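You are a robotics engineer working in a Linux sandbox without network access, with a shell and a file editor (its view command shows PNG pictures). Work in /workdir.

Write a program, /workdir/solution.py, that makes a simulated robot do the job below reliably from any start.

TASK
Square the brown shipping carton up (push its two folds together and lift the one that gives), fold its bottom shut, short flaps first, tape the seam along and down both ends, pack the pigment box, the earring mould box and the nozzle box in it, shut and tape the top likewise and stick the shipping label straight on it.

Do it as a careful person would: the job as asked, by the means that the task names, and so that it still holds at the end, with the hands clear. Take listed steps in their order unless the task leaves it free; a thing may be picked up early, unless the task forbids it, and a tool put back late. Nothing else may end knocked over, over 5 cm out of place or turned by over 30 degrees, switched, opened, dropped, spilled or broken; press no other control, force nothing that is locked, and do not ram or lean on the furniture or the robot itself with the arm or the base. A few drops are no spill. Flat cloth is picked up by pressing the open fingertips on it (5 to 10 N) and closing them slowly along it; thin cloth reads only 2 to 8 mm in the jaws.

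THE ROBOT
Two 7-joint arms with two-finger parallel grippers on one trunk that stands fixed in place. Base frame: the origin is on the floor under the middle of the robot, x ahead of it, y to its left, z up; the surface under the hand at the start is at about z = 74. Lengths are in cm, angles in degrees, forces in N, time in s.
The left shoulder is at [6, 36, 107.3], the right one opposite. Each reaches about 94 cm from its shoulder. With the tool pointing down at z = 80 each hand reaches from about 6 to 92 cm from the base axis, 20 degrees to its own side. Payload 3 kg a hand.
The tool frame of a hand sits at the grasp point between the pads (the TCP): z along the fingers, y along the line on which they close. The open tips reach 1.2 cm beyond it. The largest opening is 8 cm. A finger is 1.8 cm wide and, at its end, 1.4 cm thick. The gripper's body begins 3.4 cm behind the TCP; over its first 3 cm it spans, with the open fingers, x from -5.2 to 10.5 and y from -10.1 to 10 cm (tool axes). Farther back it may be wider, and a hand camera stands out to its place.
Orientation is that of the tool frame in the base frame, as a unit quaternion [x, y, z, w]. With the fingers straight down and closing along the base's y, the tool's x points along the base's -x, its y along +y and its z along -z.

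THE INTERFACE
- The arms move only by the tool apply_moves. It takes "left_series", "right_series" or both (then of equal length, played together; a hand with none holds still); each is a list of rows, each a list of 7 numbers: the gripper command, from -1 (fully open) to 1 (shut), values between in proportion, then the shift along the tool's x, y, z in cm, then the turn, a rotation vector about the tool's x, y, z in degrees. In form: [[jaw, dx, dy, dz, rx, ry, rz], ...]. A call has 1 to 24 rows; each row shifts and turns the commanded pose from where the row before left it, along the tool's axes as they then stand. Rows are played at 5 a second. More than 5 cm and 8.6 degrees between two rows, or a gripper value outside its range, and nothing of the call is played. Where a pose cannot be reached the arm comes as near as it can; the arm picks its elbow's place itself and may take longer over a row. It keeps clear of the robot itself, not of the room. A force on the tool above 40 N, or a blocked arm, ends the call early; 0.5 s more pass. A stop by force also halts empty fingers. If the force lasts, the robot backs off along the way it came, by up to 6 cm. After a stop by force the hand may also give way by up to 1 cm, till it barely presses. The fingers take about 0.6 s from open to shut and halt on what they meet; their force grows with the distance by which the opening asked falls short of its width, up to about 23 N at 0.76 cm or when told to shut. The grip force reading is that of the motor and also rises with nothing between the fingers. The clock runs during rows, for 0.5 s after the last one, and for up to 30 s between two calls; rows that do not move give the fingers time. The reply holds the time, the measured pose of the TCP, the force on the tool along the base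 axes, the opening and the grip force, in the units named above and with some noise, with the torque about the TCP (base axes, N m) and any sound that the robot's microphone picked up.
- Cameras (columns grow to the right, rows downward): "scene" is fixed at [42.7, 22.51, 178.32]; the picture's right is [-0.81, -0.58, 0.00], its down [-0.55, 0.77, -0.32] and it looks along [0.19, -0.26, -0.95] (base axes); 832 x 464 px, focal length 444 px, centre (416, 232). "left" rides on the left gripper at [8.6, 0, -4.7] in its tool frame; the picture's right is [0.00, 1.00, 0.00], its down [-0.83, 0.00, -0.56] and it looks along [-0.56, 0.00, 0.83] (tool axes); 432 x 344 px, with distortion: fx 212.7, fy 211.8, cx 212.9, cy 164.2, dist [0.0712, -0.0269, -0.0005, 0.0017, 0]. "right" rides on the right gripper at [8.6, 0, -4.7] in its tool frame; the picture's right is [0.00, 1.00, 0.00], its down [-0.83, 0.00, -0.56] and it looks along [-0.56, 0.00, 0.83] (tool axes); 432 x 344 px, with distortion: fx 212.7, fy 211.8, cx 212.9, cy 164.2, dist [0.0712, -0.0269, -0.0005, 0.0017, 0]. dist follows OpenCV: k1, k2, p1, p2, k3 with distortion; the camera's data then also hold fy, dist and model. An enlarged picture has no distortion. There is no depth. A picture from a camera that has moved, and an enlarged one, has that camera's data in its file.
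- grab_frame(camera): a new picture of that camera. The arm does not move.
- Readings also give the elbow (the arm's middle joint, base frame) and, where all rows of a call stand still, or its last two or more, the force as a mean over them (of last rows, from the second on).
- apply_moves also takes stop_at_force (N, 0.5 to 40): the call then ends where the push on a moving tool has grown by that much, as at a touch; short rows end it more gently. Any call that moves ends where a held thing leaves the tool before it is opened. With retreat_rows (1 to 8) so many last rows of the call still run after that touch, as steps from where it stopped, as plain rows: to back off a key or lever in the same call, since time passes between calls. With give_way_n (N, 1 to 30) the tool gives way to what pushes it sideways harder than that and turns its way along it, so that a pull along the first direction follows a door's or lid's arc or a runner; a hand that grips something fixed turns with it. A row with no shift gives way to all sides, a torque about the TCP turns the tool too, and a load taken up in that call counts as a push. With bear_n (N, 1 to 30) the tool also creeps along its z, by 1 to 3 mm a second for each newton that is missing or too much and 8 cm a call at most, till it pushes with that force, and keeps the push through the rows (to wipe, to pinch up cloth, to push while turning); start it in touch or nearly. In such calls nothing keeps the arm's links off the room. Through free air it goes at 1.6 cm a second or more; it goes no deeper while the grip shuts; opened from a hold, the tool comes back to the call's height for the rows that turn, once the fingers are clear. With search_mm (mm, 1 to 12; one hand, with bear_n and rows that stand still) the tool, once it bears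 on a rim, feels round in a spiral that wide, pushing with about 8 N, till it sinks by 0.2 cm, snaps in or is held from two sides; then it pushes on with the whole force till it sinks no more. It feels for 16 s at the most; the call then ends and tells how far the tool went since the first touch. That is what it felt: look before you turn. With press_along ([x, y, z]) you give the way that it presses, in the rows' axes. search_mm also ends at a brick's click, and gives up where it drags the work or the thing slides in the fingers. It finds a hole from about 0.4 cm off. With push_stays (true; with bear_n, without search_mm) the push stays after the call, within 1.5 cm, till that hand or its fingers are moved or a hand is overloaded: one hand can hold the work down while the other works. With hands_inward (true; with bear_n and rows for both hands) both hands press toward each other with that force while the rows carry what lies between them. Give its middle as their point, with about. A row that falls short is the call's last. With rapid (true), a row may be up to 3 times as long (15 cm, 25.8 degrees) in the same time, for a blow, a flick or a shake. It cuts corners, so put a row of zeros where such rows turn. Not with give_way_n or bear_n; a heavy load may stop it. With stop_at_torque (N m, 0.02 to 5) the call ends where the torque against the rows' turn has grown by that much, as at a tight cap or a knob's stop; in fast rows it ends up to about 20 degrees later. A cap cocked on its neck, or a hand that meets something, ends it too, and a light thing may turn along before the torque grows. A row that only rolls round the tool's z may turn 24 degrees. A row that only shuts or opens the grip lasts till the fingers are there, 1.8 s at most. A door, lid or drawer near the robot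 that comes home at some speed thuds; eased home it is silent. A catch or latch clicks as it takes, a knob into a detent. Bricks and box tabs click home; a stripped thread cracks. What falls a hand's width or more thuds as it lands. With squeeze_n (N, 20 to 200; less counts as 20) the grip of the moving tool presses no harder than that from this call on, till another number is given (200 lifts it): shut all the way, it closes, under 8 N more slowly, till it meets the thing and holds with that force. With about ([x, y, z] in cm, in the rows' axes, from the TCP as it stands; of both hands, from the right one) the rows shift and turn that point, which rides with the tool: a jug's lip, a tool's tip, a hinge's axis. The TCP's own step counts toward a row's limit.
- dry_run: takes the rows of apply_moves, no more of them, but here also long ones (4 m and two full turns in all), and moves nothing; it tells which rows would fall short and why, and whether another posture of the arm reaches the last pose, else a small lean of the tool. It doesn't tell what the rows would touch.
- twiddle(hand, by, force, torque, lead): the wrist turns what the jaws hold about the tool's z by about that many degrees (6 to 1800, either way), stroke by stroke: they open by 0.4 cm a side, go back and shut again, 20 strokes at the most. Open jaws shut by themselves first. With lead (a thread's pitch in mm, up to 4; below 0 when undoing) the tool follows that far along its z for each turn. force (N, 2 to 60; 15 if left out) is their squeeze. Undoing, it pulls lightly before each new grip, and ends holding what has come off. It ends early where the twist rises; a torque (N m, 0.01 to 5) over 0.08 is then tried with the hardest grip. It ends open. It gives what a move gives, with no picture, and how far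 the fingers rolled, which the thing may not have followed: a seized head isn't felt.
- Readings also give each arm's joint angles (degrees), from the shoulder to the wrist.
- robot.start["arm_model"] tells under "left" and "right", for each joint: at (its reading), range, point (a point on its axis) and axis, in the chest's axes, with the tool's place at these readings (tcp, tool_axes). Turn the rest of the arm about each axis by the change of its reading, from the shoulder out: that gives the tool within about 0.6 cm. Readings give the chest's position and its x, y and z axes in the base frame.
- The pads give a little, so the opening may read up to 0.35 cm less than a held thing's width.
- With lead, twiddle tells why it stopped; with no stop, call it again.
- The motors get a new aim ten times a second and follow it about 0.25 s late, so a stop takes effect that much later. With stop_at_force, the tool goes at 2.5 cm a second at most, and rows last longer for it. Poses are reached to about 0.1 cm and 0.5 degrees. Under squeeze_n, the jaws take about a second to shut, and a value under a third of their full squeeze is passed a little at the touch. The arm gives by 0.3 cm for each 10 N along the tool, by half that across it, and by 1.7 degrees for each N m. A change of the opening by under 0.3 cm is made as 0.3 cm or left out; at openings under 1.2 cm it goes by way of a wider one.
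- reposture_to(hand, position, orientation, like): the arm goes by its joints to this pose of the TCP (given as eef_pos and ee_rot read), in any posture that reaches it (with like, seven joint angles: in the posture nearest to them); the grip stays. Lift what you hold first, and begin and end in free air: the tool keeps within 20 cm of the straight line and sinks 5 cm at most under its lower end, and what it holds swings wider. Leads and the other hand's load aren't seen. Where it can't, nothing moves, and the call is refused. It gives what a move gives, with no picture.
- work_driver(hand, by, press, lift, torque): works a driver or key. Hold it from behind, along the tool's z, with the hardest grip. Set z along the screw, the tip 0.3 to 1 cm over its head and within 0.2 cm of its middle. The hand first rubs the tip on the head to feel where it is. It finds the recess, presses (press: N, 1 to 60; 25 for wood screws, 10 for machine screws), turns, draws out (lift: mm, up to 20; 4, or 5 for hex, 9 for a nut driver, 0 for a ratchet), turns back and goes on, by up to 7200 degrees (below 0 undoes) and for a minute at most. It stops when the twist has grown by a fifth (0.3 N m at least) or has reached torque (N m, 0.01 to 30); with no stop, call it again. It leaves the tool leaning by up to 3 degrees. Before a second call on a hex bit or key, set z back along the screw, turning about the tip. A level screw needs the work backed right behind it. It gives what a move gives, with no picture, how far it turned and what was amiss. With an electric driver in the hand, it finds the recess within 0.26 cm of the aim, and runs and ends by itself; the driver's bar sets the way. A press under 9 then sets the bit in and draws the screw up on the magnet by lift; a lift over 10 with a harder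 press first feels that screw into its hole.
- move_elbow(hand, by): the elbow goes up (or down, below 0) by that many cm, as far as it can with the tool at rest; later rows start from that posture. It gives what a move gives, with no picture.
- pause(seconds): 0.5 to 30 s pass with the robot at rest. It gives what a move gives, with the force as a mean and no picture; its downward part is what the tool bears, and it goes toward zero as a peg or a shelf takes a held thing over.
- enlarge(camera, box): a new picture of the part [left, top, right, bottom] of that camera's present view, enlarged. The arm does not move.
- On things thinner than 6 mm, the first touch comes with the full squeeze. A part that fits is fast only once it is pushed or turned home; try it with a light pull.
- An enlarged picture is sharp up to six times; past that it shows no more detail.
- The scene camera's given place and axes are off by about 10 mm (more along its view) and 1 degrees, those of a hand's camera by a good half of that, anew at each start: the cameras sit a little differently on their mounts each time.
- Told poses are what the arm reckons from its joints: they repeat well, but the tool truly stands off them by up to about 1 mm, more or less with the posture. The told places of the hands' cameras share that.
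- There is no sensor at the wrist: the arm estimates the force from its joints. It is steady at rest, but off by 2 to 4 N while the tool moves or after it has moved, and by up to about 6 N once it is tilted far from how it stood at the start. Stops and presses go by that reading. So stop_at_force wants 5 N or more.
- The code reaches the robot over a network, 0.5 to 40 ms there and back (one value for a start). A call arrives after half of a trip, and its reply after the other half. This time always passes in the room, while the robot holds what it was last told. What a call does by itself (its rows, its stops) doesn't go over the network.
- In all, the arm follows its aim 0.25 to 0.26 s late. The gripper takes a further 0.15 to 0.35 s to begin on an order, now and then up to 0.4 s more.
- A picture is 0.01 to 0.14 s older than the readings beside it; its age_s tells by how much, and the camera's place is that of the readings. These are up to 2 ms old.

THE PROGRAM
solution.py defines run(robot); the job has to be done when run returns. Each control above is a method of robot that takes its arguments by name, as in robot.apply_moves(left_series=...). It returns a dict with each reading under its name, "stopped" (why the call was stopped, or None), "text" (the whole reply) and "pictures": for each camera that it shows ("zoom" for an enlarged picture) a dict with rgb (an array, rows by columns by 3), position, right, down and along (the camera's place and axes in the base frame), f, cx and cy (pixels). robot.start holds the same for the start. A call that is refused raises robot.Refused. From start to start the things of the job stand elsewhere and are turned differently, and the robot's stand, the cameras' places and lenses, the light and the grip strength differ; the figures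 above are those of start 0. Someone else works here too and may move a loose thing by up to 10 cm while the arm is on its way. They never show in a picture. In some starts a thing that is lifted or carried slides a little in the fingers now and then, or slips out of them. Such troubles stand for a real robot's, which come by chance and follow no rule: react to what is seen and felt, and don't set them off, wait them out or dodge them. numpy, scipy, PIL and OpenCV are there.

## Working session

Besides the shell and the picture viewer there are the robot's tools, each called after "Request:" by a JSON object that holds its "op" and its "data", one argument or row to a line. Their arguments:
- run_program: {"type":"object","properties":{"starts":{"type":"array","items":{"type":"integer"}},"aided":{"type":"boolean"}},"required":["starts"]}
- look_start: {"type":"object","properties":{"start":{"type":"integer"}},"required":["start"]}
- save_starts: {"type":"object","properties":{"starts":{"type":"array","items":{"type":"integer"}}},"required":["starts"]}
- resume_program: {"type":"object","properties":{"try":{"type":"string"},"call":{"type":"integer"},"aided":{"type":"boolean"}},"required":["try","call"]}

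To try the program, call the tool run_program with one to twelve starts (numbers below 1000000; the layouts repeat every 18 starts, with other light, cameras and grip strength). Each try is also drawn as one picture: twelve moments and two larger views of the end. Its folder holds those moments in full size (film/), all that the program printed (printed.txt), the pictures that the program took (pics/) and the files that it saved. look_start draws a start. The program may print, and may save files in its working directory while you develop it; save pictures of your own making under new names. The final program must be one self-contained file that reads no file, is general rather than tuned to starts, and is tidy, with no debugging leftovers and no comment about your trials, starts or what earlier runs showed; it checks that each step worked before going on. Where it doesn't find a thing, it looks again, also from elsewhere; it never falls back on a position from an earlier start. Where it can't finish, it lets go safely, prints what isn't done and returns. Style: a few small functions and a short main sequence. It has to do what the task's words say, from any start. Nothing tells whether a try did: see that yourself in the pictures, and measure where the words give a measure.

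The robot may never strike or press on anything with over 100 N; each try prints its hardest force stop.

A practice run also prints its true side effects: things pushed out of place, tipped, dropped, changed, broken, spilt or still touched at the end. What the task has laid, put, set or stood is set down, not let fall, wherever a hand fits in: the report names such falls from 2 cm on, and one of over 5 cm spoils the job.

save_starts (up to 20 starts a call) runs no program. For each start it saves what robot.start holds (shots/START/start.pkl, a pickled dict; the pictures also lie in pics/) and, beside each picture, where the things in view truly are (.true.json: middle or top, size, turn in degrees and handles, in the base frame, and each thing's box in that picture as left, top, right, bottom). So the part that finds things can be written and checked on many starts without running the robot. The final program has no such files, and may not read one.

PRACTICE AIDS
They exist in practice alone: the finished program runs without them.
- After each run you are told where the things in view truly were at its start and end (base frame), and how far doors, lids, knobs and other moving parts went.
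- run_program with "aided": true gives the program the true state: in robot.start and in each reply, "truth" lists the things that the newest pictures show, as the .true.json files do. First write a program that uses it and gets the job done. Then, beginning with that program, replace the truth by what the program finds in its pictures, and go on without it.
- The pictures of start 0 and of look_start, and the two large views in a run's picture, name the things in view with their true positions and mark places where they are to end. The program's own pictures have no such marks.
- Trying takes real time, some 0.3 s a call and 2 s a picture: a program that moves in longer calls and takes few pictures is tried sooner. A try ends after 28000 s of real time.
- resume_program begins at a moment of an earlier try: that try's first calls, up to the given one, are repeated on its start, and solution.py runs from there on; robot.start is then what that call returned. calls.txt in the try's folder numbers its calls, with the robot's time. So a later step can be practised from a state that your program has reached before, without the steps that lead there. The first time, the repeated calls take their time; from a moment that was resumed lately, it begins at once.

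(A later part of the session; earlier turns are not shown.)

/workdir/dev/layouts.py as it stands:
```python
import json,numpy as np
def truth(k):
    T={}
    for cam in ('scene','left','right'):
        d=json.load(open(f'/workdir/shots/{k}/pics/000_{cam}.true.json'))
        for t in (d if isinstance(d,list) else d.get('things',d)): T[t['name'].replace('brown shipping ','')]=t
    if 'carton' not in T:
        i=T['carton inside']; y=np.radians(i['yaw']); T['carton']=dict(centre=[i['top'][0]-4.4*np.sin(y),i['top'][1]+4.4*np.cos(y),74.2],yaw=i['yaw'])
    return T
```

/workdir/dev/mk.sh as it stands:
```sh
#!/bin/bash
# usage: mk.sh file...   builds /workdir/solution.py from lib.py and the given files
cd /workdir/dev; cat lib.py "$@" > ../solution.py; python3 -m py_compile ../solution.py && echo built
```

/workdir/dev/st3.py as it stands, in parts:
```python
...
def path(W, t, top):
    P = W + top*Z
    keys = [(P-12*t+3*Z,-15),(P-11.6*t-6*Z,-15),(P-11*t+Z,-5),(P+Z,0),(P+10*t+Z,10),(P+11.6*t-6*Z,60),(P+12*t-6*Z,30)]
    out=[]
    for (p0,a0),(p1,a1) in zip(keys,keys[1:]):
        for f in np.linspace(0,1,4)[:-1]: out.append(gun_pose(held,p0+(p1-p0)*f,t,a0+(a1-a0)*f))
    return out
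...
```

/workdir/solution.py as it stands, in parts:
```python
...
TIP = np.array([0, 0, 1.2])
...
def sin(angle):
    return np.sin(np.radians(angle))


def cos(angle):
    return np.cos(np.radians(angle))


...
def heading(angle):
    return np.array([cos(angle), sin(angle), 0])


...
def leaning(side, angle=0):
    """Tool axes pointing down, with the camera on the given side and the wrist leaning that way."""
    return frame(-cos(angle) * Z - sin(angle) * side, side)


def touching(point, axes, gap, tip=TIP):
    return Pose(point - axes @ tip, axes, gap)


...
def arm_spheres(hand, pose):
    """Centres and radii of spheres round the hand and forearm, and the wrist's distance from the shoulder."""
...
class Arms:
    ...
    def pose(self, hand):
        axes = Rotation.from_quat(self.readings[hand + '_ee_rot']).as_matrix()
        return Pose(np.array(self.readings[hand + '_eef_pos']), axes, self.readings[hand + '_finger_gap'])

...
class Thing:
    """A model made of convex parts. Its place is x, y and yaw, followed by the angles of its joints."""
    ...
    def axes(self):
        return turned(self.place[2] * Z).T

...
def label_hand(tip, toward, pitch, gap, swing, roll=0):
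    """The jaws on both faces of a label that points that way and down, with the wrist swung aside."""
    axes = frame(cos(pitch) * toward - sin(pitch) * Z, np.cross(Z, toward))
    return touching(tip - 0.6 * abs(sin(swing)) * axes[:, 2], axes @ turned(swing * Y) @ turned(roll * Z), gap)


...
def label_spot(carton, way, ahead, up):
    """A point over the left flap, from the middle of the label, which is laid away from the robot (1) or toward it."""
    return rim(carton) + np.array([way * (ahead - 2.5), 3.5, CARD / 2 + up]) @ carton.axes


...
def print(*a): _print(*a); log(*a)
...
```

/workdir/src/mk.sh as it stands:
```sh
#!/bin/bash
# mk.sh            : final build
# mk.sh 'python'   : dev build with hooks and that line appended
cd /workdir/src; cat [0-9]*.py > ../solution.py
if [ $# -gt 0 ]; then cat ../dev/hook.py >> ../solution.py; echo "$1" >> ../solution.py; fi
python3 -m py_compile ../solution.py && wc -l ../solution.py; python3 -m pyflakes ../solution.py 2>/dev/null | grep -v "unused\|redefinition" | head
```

```bash
cd /workdir && cat src/70_pack.py src/90_main.py && cat dev/hook.py dev/from.sh dev/ed.py
```

```text
# ---------------------------------------------------------------------- packing and labelling

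def grasps(box):
    """Ways (hand, pose) to take the box by one end; leaning over that end lets the other one hang low."""
    length, width, height = np.ptp(box.parts()[0], axis=0)
    for hand, side in itertools.product(HANDS[::-1], (box.axes[0], -box.axes[0])):
        toward_shoulder = unit(np.cross(Z, SHOULDER[hand] - box.at))
        for axes in [leaning(side, 25), leaning(side, 15)] + [turned(lean * toward_shoulder) @ leaning(side) for lean in (0, 10, 20, 30)]:
            point = box.at + (length / 2 - 1.6) * side + (height - 0.65 - width / 2 * abs(axes[2, 1])) * Z
            yield hand, touching(point, axes, width + 2.2)


def in_hand(box, grasp):
    return (box.solids()[0] - grasp.at) @ grasp.axes


def plan_pick(bench, box, floor, spots=()):
    """Where the carton should stand for the box to be taken (here or on one of the spots), and the best grasp."""
    carton, things, options = bench.carton, bench.obstacles(), []
    for spot in sorted([carton.at, *spots], key=lambda spot: np.linalg.norm(spot - carton.at)):
        place = np.r_[spot[:2], carton.place[2:]]
        cloud = bench.obstacles(*carton.solids(place), but=box)
        free = things.query(np.linspace(carton.at, spot, 5)[1:] + 2 * Z)[0].min() - 12 if any(spot - carton.at) else np.inf
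        for hand, grasp in grasps(box):
            reach = 68 - max(arm_spheres(arm, Pose(spot + 12 * Z, leaning(X), 4))[2] for arm in (hand, 'right'))
            room = margin(cloud, **{hand: [shifted(grasp, up * Z) for up in (0, 4, 8, 16)]})
            sinks = DEEPEST + 0.35 - floor - in_hand(box, grasp)[:, 2].mean() - box.parts()[0][:, 2].mean()
            options.append((max(round(sinks), 2), min(free, reach, room), place[:3], hand, grasp))
    return choose(sorted(options, key=lambda option: option[0]), lambda option: option[1], 0.7)[2:]


def take_box(bench, box, floor):
    """Move the carton out of the way if need be and grip the box; gives the hand and the box's corners in it."""
    arms = bench.arms
    bench.find(box)
    spots = [bench.first_middle + [dx, dy, 0] for dx in (-3, 1) for dy in range(-20, 21, 5)]
    bring(bench, plan_pick(bench, box, floor, spots)[0])
    hand, grasp = plan_pick(bench, box, floor)[1:]
    bench.park(*set(HANDS) - {hand})
    arms.travel(**{hand: shifted(grasp, 11 * Z)})
    bench.confirm(box, hand)
    grasp = min((pose for _, pose in grasps(box)), key=lambda pose: np.linalg.norm(pose.axes - grasp.axes))
    arms.move(**{hand: [shifted(grasp, 8 * Z), shifted(grasp, 2 * Z)]})
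    arms.move(1, 1, **{hand: grasp})
    require(arms.grip(hand, 0, squeeze_n=20) > 2, f'the {box.name} is not in the fingers')
    return hand, in_hand(box, grasp)


def lower_into(bench, hand, corners, end, floor):
    """Set the held box, whose corners are given in the tool frame, down against one end of the carton."""
    arms, carton = bench.arms, bench.carton
    ahead, low = min(9.7 + corners[:, 0].min(), 3.8), max(DEEPEST, floor + corners[:, 2].max())

    def inside(short, up):
        return Pose(carton.at + end * (ahead - short) * carton.axes[0] + up * Z, leaning(-end * carton.axes[0]), 0)
    arms.travel(**{hand: inside(1, 30)})
    bench.look(carton, *CAMERAS)
    require(arms.pose(hand).gap > 2, 'the box has slipped out')
    arms.move(3, **{hand: [inside(1, 26), inside(1, 11)]})
    arms.move(0.7, 2, **{hand: [inside(0, 9), inside(0, low)]})
    arms.grip(hand, arms.pose(hand).gap + 1.2)
    arms.move(2, 1, **{hand: [inside(0.5, 24)._replace(gap=arms.aim[hand].gap)]})


def seen_inside(bench, box, camera):
    view, carton = bench.view(camera, box), bench.carton
    floor = carton.at + np.mgrid[-9:10, -6:7, 4:5].T[0] @ carton.axes
    return np.nansum(view.sample(box.colour, view.project(floor))) > 8


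def pack(bench, name, end, floor):
    """Put the box at the near (-1) or far (1) end of the carton, on something that high."""
    box = next(box for box in bench.boxes if box.name == name)
    bench.park(*HANDS)
    if not seen_inside(bench, box, 'scene'):
        hand, corners = take_box(bench, box, floor)
        lower_into(bench, hand, corners, end, floor)
        require(seen_inside(bench, box, hand), f'the {name} is not seen in the carton')
    bench.watch()
    bench.boxes.remove(box)


def label_hand(tip, toward, pitch, gap, swing, roll=0):
    """The jaws on both faces of a label that points that way and down, with the wrist swung aside."""
    axes = frame(cos(pitch) * toward - sin(pitch) * Z, np.cross(Z, toward))
    return touching(tip - 0.6 * abs(sin(swing)) * axes[:, 2], axes @ turned(swing * Y) @ turned(roll * Z), gap)


def left_wrist(pose):
    """The wrist's distance from the shoulder, and by what angle the tool points to the left of the arm."""
    wrist = pose.at - 20.7 * pose.axes[:, 2] - SHOULDER['left']
    return np.linalg.norm(wrist), (bearing(pose.axes[:, 2]) - bearing(wrist) + 180) % 360 - 180


def bend_left_wrist(arms, pose):
    """Go to a pose in free air with the wrist bent sideways, so that the tool can lie flat."""
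    camera_left = np.cross(pose.axes[:, 2], pose.axes[:, 0])[2] > 0
    arms.reposture('left', pose, [5, 25, 10, 125, -100 * np.sign(left_wrist(pose)[1]), 45, 40 if camera_left else -90])


def label_spot(carton, way, ahead, up):
    """A point over the left flap, from the middle of the label, which is laid away from the robot (1) or toward it."""
    return rim(carton) + np.array([way * (ahead - 2.5), 3.5, CARD / 2 + up]) @ carton.axes


def take_label(bench):
    """Pinch the end that overhangs the feeder and peel the label off; gives the way to lay it, the swing and the roll."""
    arms, carton, cloud = bench.arms, bench.carton, bench.obstacles(but=bench.feeder)
    bench.find(bench.feeder)
    label = Thing('label', 'white', cuboid(*LABEL, 7.55, 7.45), bench.feeder.place)
    bench.find(label, 7)

    def at(ahead, up, gap, *grip):
        toward = label.axes[0] * np.sign(label.axes[0] @ (bench.feeder.at - label.at))
        return label_hand(label.at + (ahead - 3.4) * toward + (7.5 + up) * Z, toward, 50, gap, *grip)

    def room(option):
        way, swing = option
        taking, laying = at(0, 0, 3, swing), label_hand(label_spot(carton, way, -3, 2), way * carton.axes[0], 50, 0, swing)
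        distance, aside = left_wrist(taking)
        return min(distance - 32, (abs(aside) - 35) / 5, margin(cloud, left=[taking, laying]) - 1)
    way, swing = choose([(1, 0), (1, 15), (1, -15), (1, -30), (1, 30), (-1, 55)], room)
    grip = swing, 0 if left_wrist(at(0, 0, 3, swing))[1] > 0 else 180
    bend_left_wrist(arms, at(10, 25, 3.2, *grip))
    arms.move(hold=1, left=at(1, 12, 3.2, *grip))
    bench.confirm(label, 'left')
    arms.move(2, left=[at(-2, 4, 3.2, *grip), at(-2, 0.4, 3.2, *grip)])
    arms.move(0.6, 2, left=[at(0.3, 0.2, 3.2, *grip), at(0.6, 1.2, 2, *grip)])
    arms.grip('left', 0, squeeze_n=200)
    arms.move(0.5, left=[at(0.3, 3, 0, *grip), at(1, 6, 0, *grip), at(3, 14, 0, *grip)])
    arms.move(left=at(10, 25, 0, *grip))
    return way, grip


def stick_label(bench):
    """Lay the label along the left flap; the right hand holds it while the left lets go, and wipes it down."""
    arms, carton = bench.arms, bench.carton
    way, grip = take_label(bench)

    def giver(ahead, up, pitch, gap=0):
        return label_hand(label_spot(carton, way, ahead, up), way * carton.axes[0], pitch, gap, *grip)

    def wiper(ahead, up):
        return touching(label_spot(carton, way, ahead, up), leaning(carton.axes[1], -35), 8, TIP_EDGE - 4.7 * way * Y)
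    bend_left_wrist(arms, giver(-1.6, 22, 35))
    bench.stand_back('right')
    bench.look(carton, 'right', 'scene')
    arms.move(left=giver(-1.6, 8, 35))
    arms.move(0.6, 2, left=[giver(-1.6, 5.7, 35), giver(-2.4, 4.2, 40), giver(-2.9, 2.7, 45), giver(-3.2, 1.7, 50)])
    arms.move(right=[shifted(wiper(3.5, 10), -8 * carton.axes[1]), wiper(3.5, 2)])
    arms.move(0.5, 2, right=wiper(3.5, -0.6))
    arms.grip('left', 1.3)
    arms.move(0.5, left=[giver(-5, 2.1, 50, 1.3), giver(-8, 4.2, 50, 1.3)])
    arms.move(left=[shifted(giver(-8, up, 50, 1.3), aside * carton.axes[1]) for aside, up in ((14, 7), (20, 16))])
    arms.move(1, right=[wiper(-4.2, -0.6), wiper(-4.2, 2)])
    bench.watch()
    label = Thing('label', 'white', cuboid(*LABEL, 10.55, 10.45), [*label_spot(carton, way, 0, 0)[:2], carton.place[2]])
    require(bench.look(label, *CAMERAS, within=4), 'the label is not seen on the carton')
    require(abs(label.place[2] - carton.place[2]) < 6, 'the label is not straight')


# ----------------------------------------------------------------------------------- the job

def let_go(bench):
    """Back off, open the fingers and take the hands away."""
    arms = bench.arms
    arms.settle(*HANDS)
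    for action in (lambda: arms.move(1, **{hand: shifted(pose, -2 * pose.axes[:, 2]) for hand, pose in arms.aim.items()}),
                   lambda: bench.park(*HANDS)):
        try:
            action()
        except (Trouble, bench.robot.Refused) as trouble:
            print('While backing off:', trouble)


def attempt(bench, title, step, *arguments):
    for number in range(TRIES):
        try:
            if number and step is not survey:
                bench.watch()
            step(bench, *arguments)
            return True
        except (Trouble, bench.robot.Refused) as trouble:
            print(f'Trying to {title}: {trouble}')
            let_go(bench)
    return False


def shutting(end):
    return [(f'open the long {end} flaps out', spread_long_flaps)] * (end == 'bottom') + [
        (f'fold the far {end} flap', fold_short_flap, 'far'), (f'fold the near {end} flap', fold_short_flap, 'near'),
        (f'fold the long {end} flaps', fold_long_flaps), (f'tape the {end}', tape_seam),
        ('put the tape gun back', put_gun_back)]


STEPS = [('find the things', survey), ('square the carton up', square_up), ('stand it up', stand_on_top_flaps),
         ('turn it lengthwise', bring_to_work_place), *shutting('bottom'), ('turn it over', turn_over),
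         ('open the long top flaps out', spread_long_flaps), ('pack the pigment box', pack, 'pigment box', -1, 0.8),
         ('pack the earring mould box', pack, 'earring mould box', 1, 0.8), ('pack the nozzle box', pack, 'nozzle box', 1, 3.8),
         ('bring the carton back', bring_to_work_place), *shutting('top'), ('stick the label on', stick_label)]


def run(robot):
    bench = Bench(robot)
    undone = list(itertools.dropwhile(lambda step: attempt(bench, *step), STEPS))
    let_go(bench)
    print('Not done: ' + ', '.join(step[0] for step in undone) if undone else 'Done.')


# ---- dev hooks
import pickle, os, time, traceback
np.set_printoptions(precision=2, suppress=True, linewidth=220)
DEV = dict(truth={}, n=0, calls=0, stop=None, first=0, state=None, tries=2)
_print = print
def log(*a): _print(*a, file=open('log.txt', 'a'))
def print(*a): _print(*a); log(*a)
class Spy:
    def __init__(self, r): self._r = r; DEV['calls'] = (DEV['state'] or {}).get('call', 0); self.start = r.start; self.Refused = r.Refused
    def __getattr__(self, name):
        f = getattr(self._r, name)
        def call(**k):
            r = f(**k); DEV['calls'] += 1
            for t in r.get('truth', []): DEV['truth'][t['name'].replace('brown shipping ', '')] = t
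            if name in ('apply_moves', 'reposture_to'):
                import inspect
                where = [f'{x.function}:{x.lineno}' for x in inspect.stack(0)[1:6] if x.function not in ('play', 'move', '<genexpr>', 'call', 'roll')][0]
                F = ' '.join(f"{h[0]}{np.round(r[h + '_ft_force']).astype(int)}" for h in HANDS if np.linalg.norm(r[h + '_ft_force']) > 4.5)
                odd = [l[:230] for l in r['text'].split('\n') if 'heard' in l or 'reach' in l or 'stopped' in l.lower() or 'held back' in l]
                big = max(np.linalg.norm(r[h + '_ft_force']) for h in HANDS) > 27
                if 'lay_tape' in where or 'gun' in where or 'measure' in where or 'tape_seam' in where: F = F if big else ''
                if F or odd and odd != ['heard: rip'] and odd != ['heard: rip, rip']: log('   .', DEV['calls'], where, F, *odd)
                _print(DEV['calls'], where, *[' '.join('%d' % x for x in r[h + '_joint angles']) + ' |' for h in HANDS], file=open('joints.txt', 'a'))
                if DEV.get('grip') is not None and 'lay_tape' in where:
                    p = Rotation.from_quat(r['right_ee_rot']).as_matrix(); g = DEV['grip']; c = DEV['bench'].carton; w = np.array(r['right_eef_pos']) + p @ (g.at + g.axes @ ROLLER) - rim(c) - .18 * Z
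                    log('     roller', DEV['calls'], c.axes @ w, 'F', np.round(c.axes @ r['right_ft_force'], 1))
            return r
        return call
def overlay(view, solids):
    im = np.clip(view.rgb * 150, 0, 255).astype(np.uint8); im[~view.known] //= 2
    d = [view.project(s) for s in solids]; w, n = outline(d)
    for p in w @ np.vstack(d):
        if abs(p).max() < 5000: cv2.circle(im, tuple(np.int32(np.round(p))), 0, (0, 0, 255), -1)
    if im.shape[1] > 500:
        c = np.clip(np.vstack(d).mean(0), [216, 172], [616, 292]).astype(int); im = im[c[1] - 172:c[1] + 172, c[0] - 216:c[0] + 216]
    return im[..., ::-1]
_fit = fit
def fit(views, colour, shapes, start, spread):
    v, q = _fit(views, colour, shapes, start, spread); DEV.setdefault('q', []).append(q); return v, q
def true_place(thing):
    T = DEV['truth']
    if thing.name == 'carton':
        c = T.get('carton')
        if not c: return None
        if thing.parts is lying_carton: return np.array([*c['centre'][:2], c['yaw']])
        n = heading(c['yaw'] + 90); p = np.array(c['centre'])
        return min((np.array([*(p + sg * 7.18 * n)[:2], c['yaw']]) for sg in (1, -1)), key=lambda a: np.linalg.norm(a[:2] - thing.place[:2]))
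    t = T.get({'tape gun': 'red tape gun', 'label': 'shipping label'}.get(thing.name, thing.name))
    return t and np.array([*t['centre'][:2], t['yaw']])
_locate = locate
def locate(thing, views, **k):
    DEV['q'] = []; ok = _locate(thing, views, **k); DEV['n'] += 1; t = true_place(thing)
    e = '' if t is None else np.r_[thing.place[:2] - t[:2], (thing.place[2] - t[2] + 45) % 90 - 45]
    ang = ' '.join(f"{''.join(w[0] for w in n.split()[1:]).upper()}={x['now']:.0f}" for n, x in sorted(DEV['truth'].items()) if 'now' in x and n.startswith('carton') and abs(x['now']) > 3 and abs(x['now'] - 90) > 2.5) if thing.name == 'carton' else ''
    log('  L%d' % DEV['n'], thing.name[:7], 'q%.2f' % max(DEV['q']), np.round(thing.place).astype(int), 'err', e, ang)
    cv2.imwrite('L%03d.jpg' % DEV['n'], np.hstack([overlay(v, thing.solids()) for v in views]))
    return ok
_measure_grip = measure_grip
def measure_grip(bench):
    views = []; old = bench.view
    bench.view = lambda *a: views.append(old(*a)) or views[-1]
    try: g = _measure_grip(bench)
    finally: del bench.view
    p = bench.arms.pose('right'); DEV['n'] += 1
    cv2.imwrite('L%03d.jpg' % DEV['n'], np.hstack([overlay(v, [p.at + (g.at + x @ g.axes.T) @ p.axes.T for x in [gun_handle(-4.05)]]) for v in views]))
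    t = DEV['truth'].get('red tape gun'); tr = ''
    if t and 'handles' in t:
        cen = p.axes.T @ (np.array(t['centre']) - p.at); d = cen - p.axes.T @ (np.array(t['handles'][0]) - p.at); a = unit(d * [1, 0, 1]); tr = cen + 14.15 * a - 5.05 * Y
    log('  L%d grip q%.2f roller' % (DEV['n'], DEV['q'][-1]), g.at + g.axes @ ROLLER, 'true', tr); DEV['grip'] = g
    return g
_seen = seen_inside
def seen_inside(bench, box, camera):
    ns = np.nansum; got = []
    np.nansum = lambda a: got.append(ns(a)) or got[-1]
    try: r = _seen(bench, box, camera)
    finally: np.nansum = ns
    log('  inside', box.name[:7], camera, '%.1f' % got[-1]); return r
def dump(bench):
    return dict(errors={k: np.round(v, 3).tolist() for k, v in bench.errors.items()}, first=np.round(bench.first_middle, 2).tolist(), model=bench.carton.parts.__name__, home=None if bench.gun_home is None else bench.gun_home.tolist(),
                places={t.name: np.round(t.place, 2).tolist() for t in (bench.carton, bench.gun, bench.feeder, *bench.boxes)})
def load(bench, st):
    bench.errors = {k: np.array(v) for k, v in st['errors'].items()}; bench.first_middle = np.array(st['first']); bench.carton.parts = globals()[st['model']]
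    bench.gun_home = None if st.get('home') is None else np.array(st['home'])
    bench.boxes = [b for b in bench.boxes if b.name in st['places']]
    for t in (bench.carton, bench.gun, bench.feeder, *bench.boxes): t.place = np.array(st['places'][t.name])
def run(robot):
    import json
    bench = Bench(Spy(robot))
    DEV['bench'] = bench
    if DEV['state']: load(bench, DEV['state'])
    for i, (title, step, *args) in list(enumerate(STEPS))[DEV['first']:DEV['stop']]:
        log('==', i, title, 'call', DEV['calls'], 't %.0f' % bench.arms.readings['time_s'])
        if i: json.dump(dict(dump(bench), call=DEV['calls']), open('state%02d.json' % i, 'w'))
        if not attempt(bench, title, step, *args): print('FAILED', title); break
    else:
        json.dump(dict(dump(bench), call=DEV['calls']), open('state%02d.json' % (i + 1), 'w')); print('FINISHED', DEV['calls'])
    if DEV['stop'] is None: let_go(bench)
#!/bin/bash
# from.sh RUN STEP [extra python]: dev build that resumes at that step
f=$(ls -d /workdir/runs/$1*)/state$(printf %02d $2).json
/workdir/src/mk.sh "TRIES=4; DEV.update(first=$2, state=$(sed s/null/None/g $f)); $3"; echo "resume $(basename $(dirname $f)) call $(python3 -c "import json;print(json.load(open('$f'))['call'])")"
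def sub(p,a,b):
    p='/workdir/'+(p if '/' in p else 'src/'+[f for f in __import__('os').listdir('/workdir/src') if f.startswith(p)][0])
    s=open(p).read(); assert s.count(a)==1,(p,a,s.count(a)); open(p,'w').write(s.replace(a,b))
```

```bash
cd /workdir && ls runs/076_start4 runs/076_start4/film && cat runs/076_start4/log.txt && tail -25 runs/076_start4/joints.txt; nproc; free -g
```

```text
runs/076_start4:
L001.jpg
L002.jpg
L003.jpg
L004.jpg
L005.jpg
L006.jpg
calls.txt
film
film.png
joints.txt
log.txt
pics
printed.txt
solution.py
state21.json
state22.json

runs/076_start4/film:
00_908s.png
01_908s.png
02_908s.png
03_908s.png
04_908s.png
05_908s.png
06_934s.png
07_934s.png
08_964s.png
09_966s.png
10_966s.png
11_973s.png
== 21 stick the label on call 509 t 908
  L1 label f q0.86 [ 71  40 -65] err  
  L2 label q0.95 [67 38 25] err [ 0.41 -0.07 -0.67] 
  L3 label q0.67 [67 38 25] err [ 0.13  0.15 -1.02] 
   . 522 travel:237 l[4 1 4]
  L4 carton q0.98 [ 60 -19  13  90  82  89  83  89] err [ 0.15 -0.06 -0.51] 
   . 528 stick_label:1120 l[-6 12  4] r[  7 -13   0]
   . 529 stick_label:1121 r[-2 -3 11]
   . 530 grip:225 r[-1 -3 11]
   . 531 stick_label:1123 r[-1 -3 13]
   . 532 stick_label:1124 r[-1 -2 12]
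   . 534 rise:232 l[4 1 4]
  L5 carton q0.97 [ 52 -20  16  91  80  89  80  89] err [ 0.09 -0.11 -0.65] 
  L6 label q0.98 [ 48 -18  16] err [ 0.03 -0.07 -0.18] 
FINISHED 543
515 take_label:1097 -36 30 42 130 -103 48 28 | -31 -45 0 157 0 68 -31 |
516 take_label:1098 -36 31 41 126 -101 47 24 | -31 -45 0 157 0 68 -31 |
517 grip:225 -36 31 41 126 -101 47 24 | -31 -45 0 157 0 68 -31 |
518 take_label:1100 -42 17 47 127 -84 42 8 | -31 -45 0 157 0 68 -31 |
519 take_label:1100 -43 15 48 127 -80 42 5 | -31 -45 0 157 0 68 -31 |
520 take_label:1101 -44 14 49 113 -65 45 -15 | -31 -45 0 157 0 68 -31 |
521 reposture:243 47 32 18 83 -66 83 14 | -31 -45 0 157 0 68 -31 |
522 travel:237 47 32 18 83 -66 83 14 | -2 -20 -2 136 11 60 -75 |
523 reposture:243 47 32 18 83 -66 83 14 | 20 -22 -23 136 1 60 -67 |
526 stick_label:1118 48 42 15 85 -70 77 25 | 20 -22 -23 136 1 60 -67 |
527 stick_label:1119 43 46 19 84 -61 71 18 | 20 -22 -23 136 1 60 -67 |
528 stick_label:1120 43 45 19 85 -61 70 20 | 25 31 -14 106 52 59 52 |
529 stick_label:1121 43 46 19 84 -61 70 19 | 25 33 -13 106 54 56 52 |
530 grip:225 43 46 19 84 -61 71 19 | 25 33 -13 106 54 56 52 |
531 stick_label:1123 45 42 21 88 -59 74 20 | 25 32 -13 107 54 56 52 |
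532 stick_label:1124 32 0 22 131 -49 61 13 | 25 32 -13 107 54 56 52 |
533 stick_label:1125 32 0 22 131 -49 61 13 | 27 19 -13 124 55 51 49 |
534 rise:232 32 -5 22 129 -44 65 7 | 26 1 -15 120 39 65 69 |
535 travel:237 27 -1 9 117 6 54 -32 | 27 -23 -29 135 -1 60 -66 |
536 reposture:243 27 -1 9 117 6 54 -32 | 27 -23 -29 135 -1 60 -66 |
537 reposture:243 27 -1 9 117 6 54 -32 | 22 -22 -25 135 1 60 -67 |
544 <lambda>:1138 27 -2 9 116 6 57 -32 | 22 -23 -24 133 0 63 -67 |
545 travel:237 -17 -47 -12 158 -10 69 -22 | -11 -48 -17 157 -14 70 -18 |
546 reposture:243 -31 -46 0 157 0 68 -31 | -11 -48 -17 157 -14 70 -18 |
547 reposture:243 -31 -46 0 157 0 68 -31 | -31 -46 0 157 0 68 -31 |
2
               total        used        free      shared  buff/cache   available
Mem:               3           0           3           0           0           3
Swap:              0           0           0
```

View /workdir/runs/076_start4/film.png

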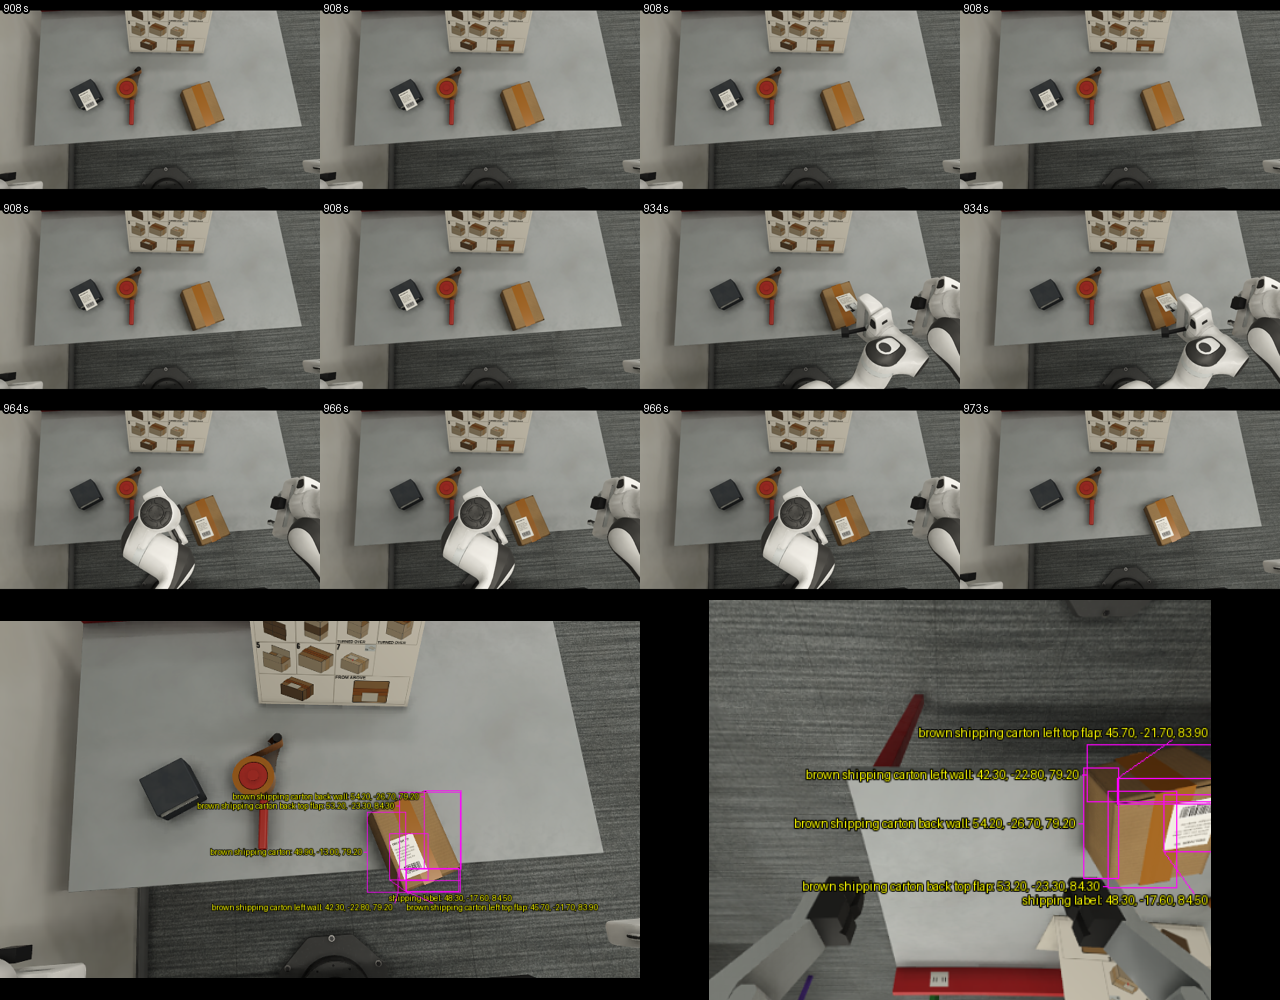

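```bash
cd /workdir && src/mk.sh >/dev/null && cat > dev/tw.py <<'EOF'
import sys; sys.path.insert(0,'/workdir')
from solution import *
def body(pose):
    P=[]
    def box(lo,hi):
        g=np.stack(np.meshgrid(*[np.linspace(a,b,max(2,int((b-a)/0.6)+1)) for a,b in zip(lo,hi)]),-1).reshape(-1,3); P.append(g)
    box((-2.3,-10.1,-10.5),(2.3,10.1,-3.4)); box((-5.2,-1.8,-8.1),(-2.9,1.8,-4.7)); box((7.2,-1.8,-8.7),(10.8,1.8,-5.1)); box((2,-1.5,-10),(7.2,1.5,-8))
    for s in (1,-1):
        a,b=sorted((s*pose.gap/2,s*(pose.gap/2+1.6))); box((-.9,a,-3.4),(.9,b,1.2))
    for z in np.arange(-26,-10,1.): P.append(np.array([[4.6*cos(a),4.6*sin(a),z] for a in range(0,360,10)]))
    return pose.at+np.vstack(P)@pose.axes.T
def gap(l,r):
    d=cKDTree(body(l)).query(body(r))[0].min()
    a,ra,_=arm_spheres('left',l); b,rb,st=arm_spheres('right',r)
    D=np.linalg.norm(a[:,None]-b[None],axis=2)-ra[:,None]-rb[None]
    return d,min(D[-5:].min(),D[:,-5:].min()),st
for place in ([59,-16,21],[60,-19,13],[62,-34,0],[57,2,35],[66,-8,20]):
  carton=Thing('c','card',carton_on_bottom,[*place,90,90,90,90,90])
  for yawed,lean in ((45,20),(45,28),(30,28),(60,20),(60,28)):
    out=[]
    for way,swing in [(1,0),(1,15),(1,-15),(1,-30),(1,30),(-1,55)]:
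        w=[]
        for roll in (0,180):
            l=label_hand(label_spot(carton,way,-3.2,1.7),way*carton.axes[0],50,0,swing,roll)
            ax=leaning(heading(place[2]-90+yawed*way),lean)
            sg=-np.sign(ax[:,1]@carton.axes[0])*way
            r=touching(label_spot(carton,way,3.5,-.2),ax,8,TIP+.9*X+4.7*sg*Y)
            w.append(gap(l,r))
        out.append('%4.1f/%4.1f %4.1f'%(w[0][0],w[1][0],min(w[0][1],w[1][1])))
    print(place,yawed,lean,' | '.join(out),'st %.0f'%w[0][2])
EOF
python3 dev/tw.py
```

```text
[59, -16, 21] 45 20  0.7/ 0.7  2.4 |  0.1/ 0.1  2.3 |  1.9/ 1.9  3.2 |  1.3/ 1.3  4.5 |  0.1/ 0.1  2.8 |  0.5/ 0.5 11.1 st 39
[59, -16, 21] 45 28  2.2/ 2.2  3.4 |  1.1/ 1.1  3.3 |  2.8/ 2.8  5.2 |  2.3/ 2.3  6.3 |  0.1/ 0.1  3.3 |  1.3/ 1.3 12.3 st 38
[59, -16, 21] 30 28  1.5/ 1.5  3.4 |  0.3/ 0.3  2.6 |  2.6/ 2.6  5.1 |  2.6/ 2.6  6.4 |  0.1/ 0.1  2.2 |  2.1/ 2.1 13.4 st 39
[59, -16, 21] 60 20  1.4/ 1.4  2.7 |  0.4/ 0.4  3.0 |  1.1/ 1.1  3.1 |  0.5/ 0.5  4.0 |  0.1/ 0.1  2.6 |  0.1/ 0.1 10.3 st 40
[59, -16, 21] 60 28  2.7/ 2.7  3.3 |  1.9/ 1.9  4.0 |  2.1/ 2.1  5.1 |  1.6/ 1.6  6.0 |  0.8/ 0.8  2.9 |  0.4/ 0.4 11.2 st 38
[60, -19, 13] 45 20  0.7/ 0.7  2.4 |  0.1/ 0.1  2.1 |  1.9/ 1.9  3.3 |  1.3/ 1.3  4.7 |  0.1/ 0.1  2.6 |  0.5/ 0.5 11.0 st 40
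[60, -19, 13] 45 28  2.2/ 2.2  3.9 |  1.1/ 1.1  3.1 |  2.8/ 2.8  5.4 |  2.3/ 2.3  6.4 |  0.1/ 0.1  3.4 |  1.3/ 1.3 12.2 st 38
[60, -19, 13] 30 28  1.5/ 1.5  3.8 |  0.3/ 0.3  2.6 |  2.6/ 2.6  5.3 |  2.6/ 2.6  6.6 |  0.1/ 0.1  2.1 |  2.1/ 2.1 13.4 st 39
[60, -19, 13] 60 20  1.4/ 1.4  2.7 |  0.4/ 0.4  2.8 |  1.1/ 1.1  3.2 |  0.5/ 0.5  4.2 |  0.1/ 0.1  3.6 |  0.1/ 0.1 10.2 st 40
[60, -19, 13] 60 28  2.7/ 2.7  3.7 |  1.9/ 1.9  3.5 |  2.1/ 2.1  5.3 |  1.6/ 1.6  6.2 |  0.8/ 0.8  4.3 |  0.4/ 0.4 11.2 st 38
[62, -34, 0] 45 20  0.7/ 0.7  2.4 |  0.1/ 0.1  2.2 |  1.9/ 1.9  3.3 |  1.3/ 1.3  4.6 |  0.1/ 0.1  2.7 |  0.5/ 0.5 11.0 st 39
[62, -34, 0] 45 28  2.2/ 2.2  3.8 |  1.1/ 1.1  3.4 |  2.8/ 2.8  5.3 |  2.3/ 2.3  6.4 |  0.1/ 0.1  3.5 |  1.3/ 1.3 12.2 st 37
[62, -34, 0] 30 28  1.5/ 1.5  3.7 |  0.3/ 0.3  2.6 |  2.6/ 2.6  5.2 |  2.6/ 2.6  6.5 |  0.1/ 0.1  2.1 |  2.1/ 2.1 13.3 st 38
[62, -34, 0] 60 20  1.4/ 1.4  2.7 |  0.4/ 0.4  2.9 |  1.1/ 1.1  3.1 |  0.5/ 0.5  4.1 |  0.1/ 0.1  3.7 |  0.1/ 0.1 10.1 st 39
[62, -34, 0] 60 28  2.7/ 2.7  3.7 |  1.9/ 1.9  4.0 |  2.1/ 2.1  5.2 |  1.6/ 1.6  6.1 |  0.8/ 0.8  4.8 |  0.4/ 0.4 11.1 st 37
[57, 2, 35] 45 20  0.7/ 0.7  0.2 |  0.1/ 0.1  0.6 |  1.9/ 1.9  3.2 |  1.3/ 1.3  4.6 |  0.1/ 0.1 -2.6 |  0.5/ 0.5 11.0 st 46
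[57, 2, 35] 45 28  2.2/ 2.2  0.1 |  1.1/ 1.1 -0.6 |  2.8/ 2.8  4.2 |  2.3/ 2.3  6.4 |  0.1/ 0.1 -2.0 |  1.3/ 1.3 12.1 st 45
[57, 2, 35] 30 28  1.5/ 1.5  0.6 |  0.3/ 0.3 -0.8 |  2.6/ 2.6  5.2 |  2.6/ 2.6  6.5 |  0.1/ 0.1 -1.1 |  2.1/ 2.1 13.3 st 45
[57, 2, 35] 60 20  1.4/ 1.4  0.0 |  0.4/ 0.4  0.2 |  1.1/ 1.1  3.0 |  0.5/ 0.5  4.1 |  0.1/ 0.1 -3.1 |  0.1/ 0.1 10.1 st 47
[57, 2, 35] 60 28  2.7/ 2.7 -0.4 |  1.9/ 1.9 -0.0 |  2.1/ 2.1  3.1 |  1.6/ 1.6  5.5 |  0.8/ 0.8 -2.9 |  0.4/ 0.4 11.1 st 45
[66, -8, 20] 45 20  0.7/ 0.7 -0.9 |  0.1/ 0.1 -1.4 |  1.9/ 1.9  3.4 |  1.3/ 1.3  4.7 |  0.1/ 0.1 -0.4 |  0.5/ 0.5 11.0 st 49
[66, -8, 20] 45 28  2.2/ 2.2 -0.9 |  1.1/ 1.1 -2.7 |  2.8/ 2.8  4.1 |  2.3/ 2.3  6.3 |  0.1/ 0.1 -1.2 |  1.3/ 1.3 12.1 st 47
[66, -8, 20] 30 28  1.5/ 1.5  0.1 |  0.3/ 0.3 -2.5 |  2.6/ 2.6  5.2 |  2.6/ 2.6  6.7 |  0.1/ 0.1 -0.6 |  2.1/ 2.1 13.3 st 48
[66, -8, 20] 60 20  1.4/ 1.4 -1.3 |  0.4/ 0.4 -1.0 |  1.1/ 1.1  2.6 |  0.5/ 0.5  4.2 |  0.1/ 0.1 -0.9 |  0.1/ 0.1 10.1 st 50
[66, -8, 20] 60 28  2.7/ 2.7 -1.9 |  1.9/ 1.9 -2.6 |  2.1/ 2.1  2.6 |  1.6/ 1.6  5.2 |  0.8/ 0.8 -1.7 |  0.4/ 0.4 11.1 st 48
```

```bash
cd /workdir && cat dev/tl7.py; echo -----; cat dev/tp.py | head -40
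```

```text
import sys; sys.path.insert(0,'/workdir/dev'); sys.path.insert(0,'/workdir')
sys.argv.append('50')
from tl3 import *
def anysol(pose,n,zmin=92):
    out=[]
    for i in range(n):
        q,e=A.ik(pose.at,pose.axes,rng.uniform(A.lim[:,0]*.8,A.lim[:,1]*.8),iters=90,centre=0.1)
        if e<2e-3 and A.fk(q)[2][3][2]>zmin: out.append(q)
    return sorted(out,key=lambda q:-A.margin(q))
def one(a):
    P,beta=a; c,t,ok=lab(1); best=(-2,None,0)
    for roll in (1,-1):
        path=[H(c+(a-3.4)*t+u*Z,t,P,beta,roll) for a,u in ((-1.8,.4),(-1.8,4),(4,12),(10,24),(1,6),(0,0))]
        for q in anysol(path[0],12)[:3]:
            m,qs=follow(path,q)
            if m>best[0]: best=(m,q,roll)
    W=WS[1]; o=''
    for way in (1,-1):
        far=way*heading(W[2]); top=np.array([*W[:2],TABLE+10.46])+3.5*heading(W[2]+90)
        S_=anysol(H(top-3.2*far+1.7*Z,far,50,beta,best[2]),14,100); o+=' way %d: %s'%(way,'-' if not S_ else '%.0f %s'%(A.margin(S_[0]),np.round(S_[0]).astype(int)))
    return '%d %3d m %.0f roll %d %s'%(P,beta,best[0],best[2],None if best[1] is None else np.round(best[1]).astype(int))+o
if __name__=='__main__':
    for o in Pool(2).map(one,[(P,b) for P in (45,60) for b in (-75,-60,-45,0,30,45,60)]): print(o)
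-----
# offline planning check with true places
import sys, time; sys.path.insert(0, "/workdir")
import solution as S; from solution import *
from layouts import truth
class R: start = {f'{h}_{k}': v for h in HANDS for k, v in (('ee_rot', [0, 1, 0, 0]), ('eef_pos', [0, 0, 0]), ('finger_gap', 8))}
_c = S.choose; last = {}
def ch(options, room, enough=1.0):
    o = _c(options, room, enough); last['room'] = room(o); return o
S.choose = ch
def bench_for(k):
    T = truth(k); b = Bench(R)
    for th, n in [(b.carton, 'carton'), (b.gun, 'red tape gun'), (b.feeder, 'label feeder')] + [(x, x.name) for x in b.boxes]:
        t = T.get(n) or T['shipping label']; th.place[:3] = *t['centre'][:2], t['yaw']
    b.first_middle = b.carton.at + 7 * b.carton.axes[0]; return b
if __name__ == '__main__':
  for k in range(18):
    b = bench_for(k); c = b.carton; along = c.axes[0]; cloud = b.obstacles(); t0 = time.time()
    room = lambda s: margin(cloud, **both([clamp(c.at + s * along + 9.5 * Z, along, LONG / 2 + 1.5, TIPPING[0])] + [folds(c, a, s) for a in (50, 65, 100)]))
    s = ch((12, 10, 8, 6, 4, 2, 0), room); out = '%2d shift %2d %4.1f first %4.1f' % (k, s, last['room'], margin(cloud, **both([folds(c, 2, 0, 1.9)])))
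    W = work_place(b); out += ' W %s %4.1f |' % (np.round(W).astype(int), last['room'])
    c.parts = carton_on_bottom; c.place = np.array([*W, 90, -53, 0, -53, 0])
    for box in list(b.boxes):
        p, h, g = plan_pick(b, box); out += ' %s %s lean %2.0f/%2.0f %4.1f |' % (np.round(p[:2] - c.place[:2]).astype(int), h[0], np.degrees(np.arcsin(-g.axes[2, 0])), np.degrees(np.arcsin(abs(g.axes[2, 1]))), last['room']); c.place[:3] = p; b.boxes.remove(box)
    print(out, np.round(work_place(b)).astype(int), '%.0fs' % (time.time() - t0))
```

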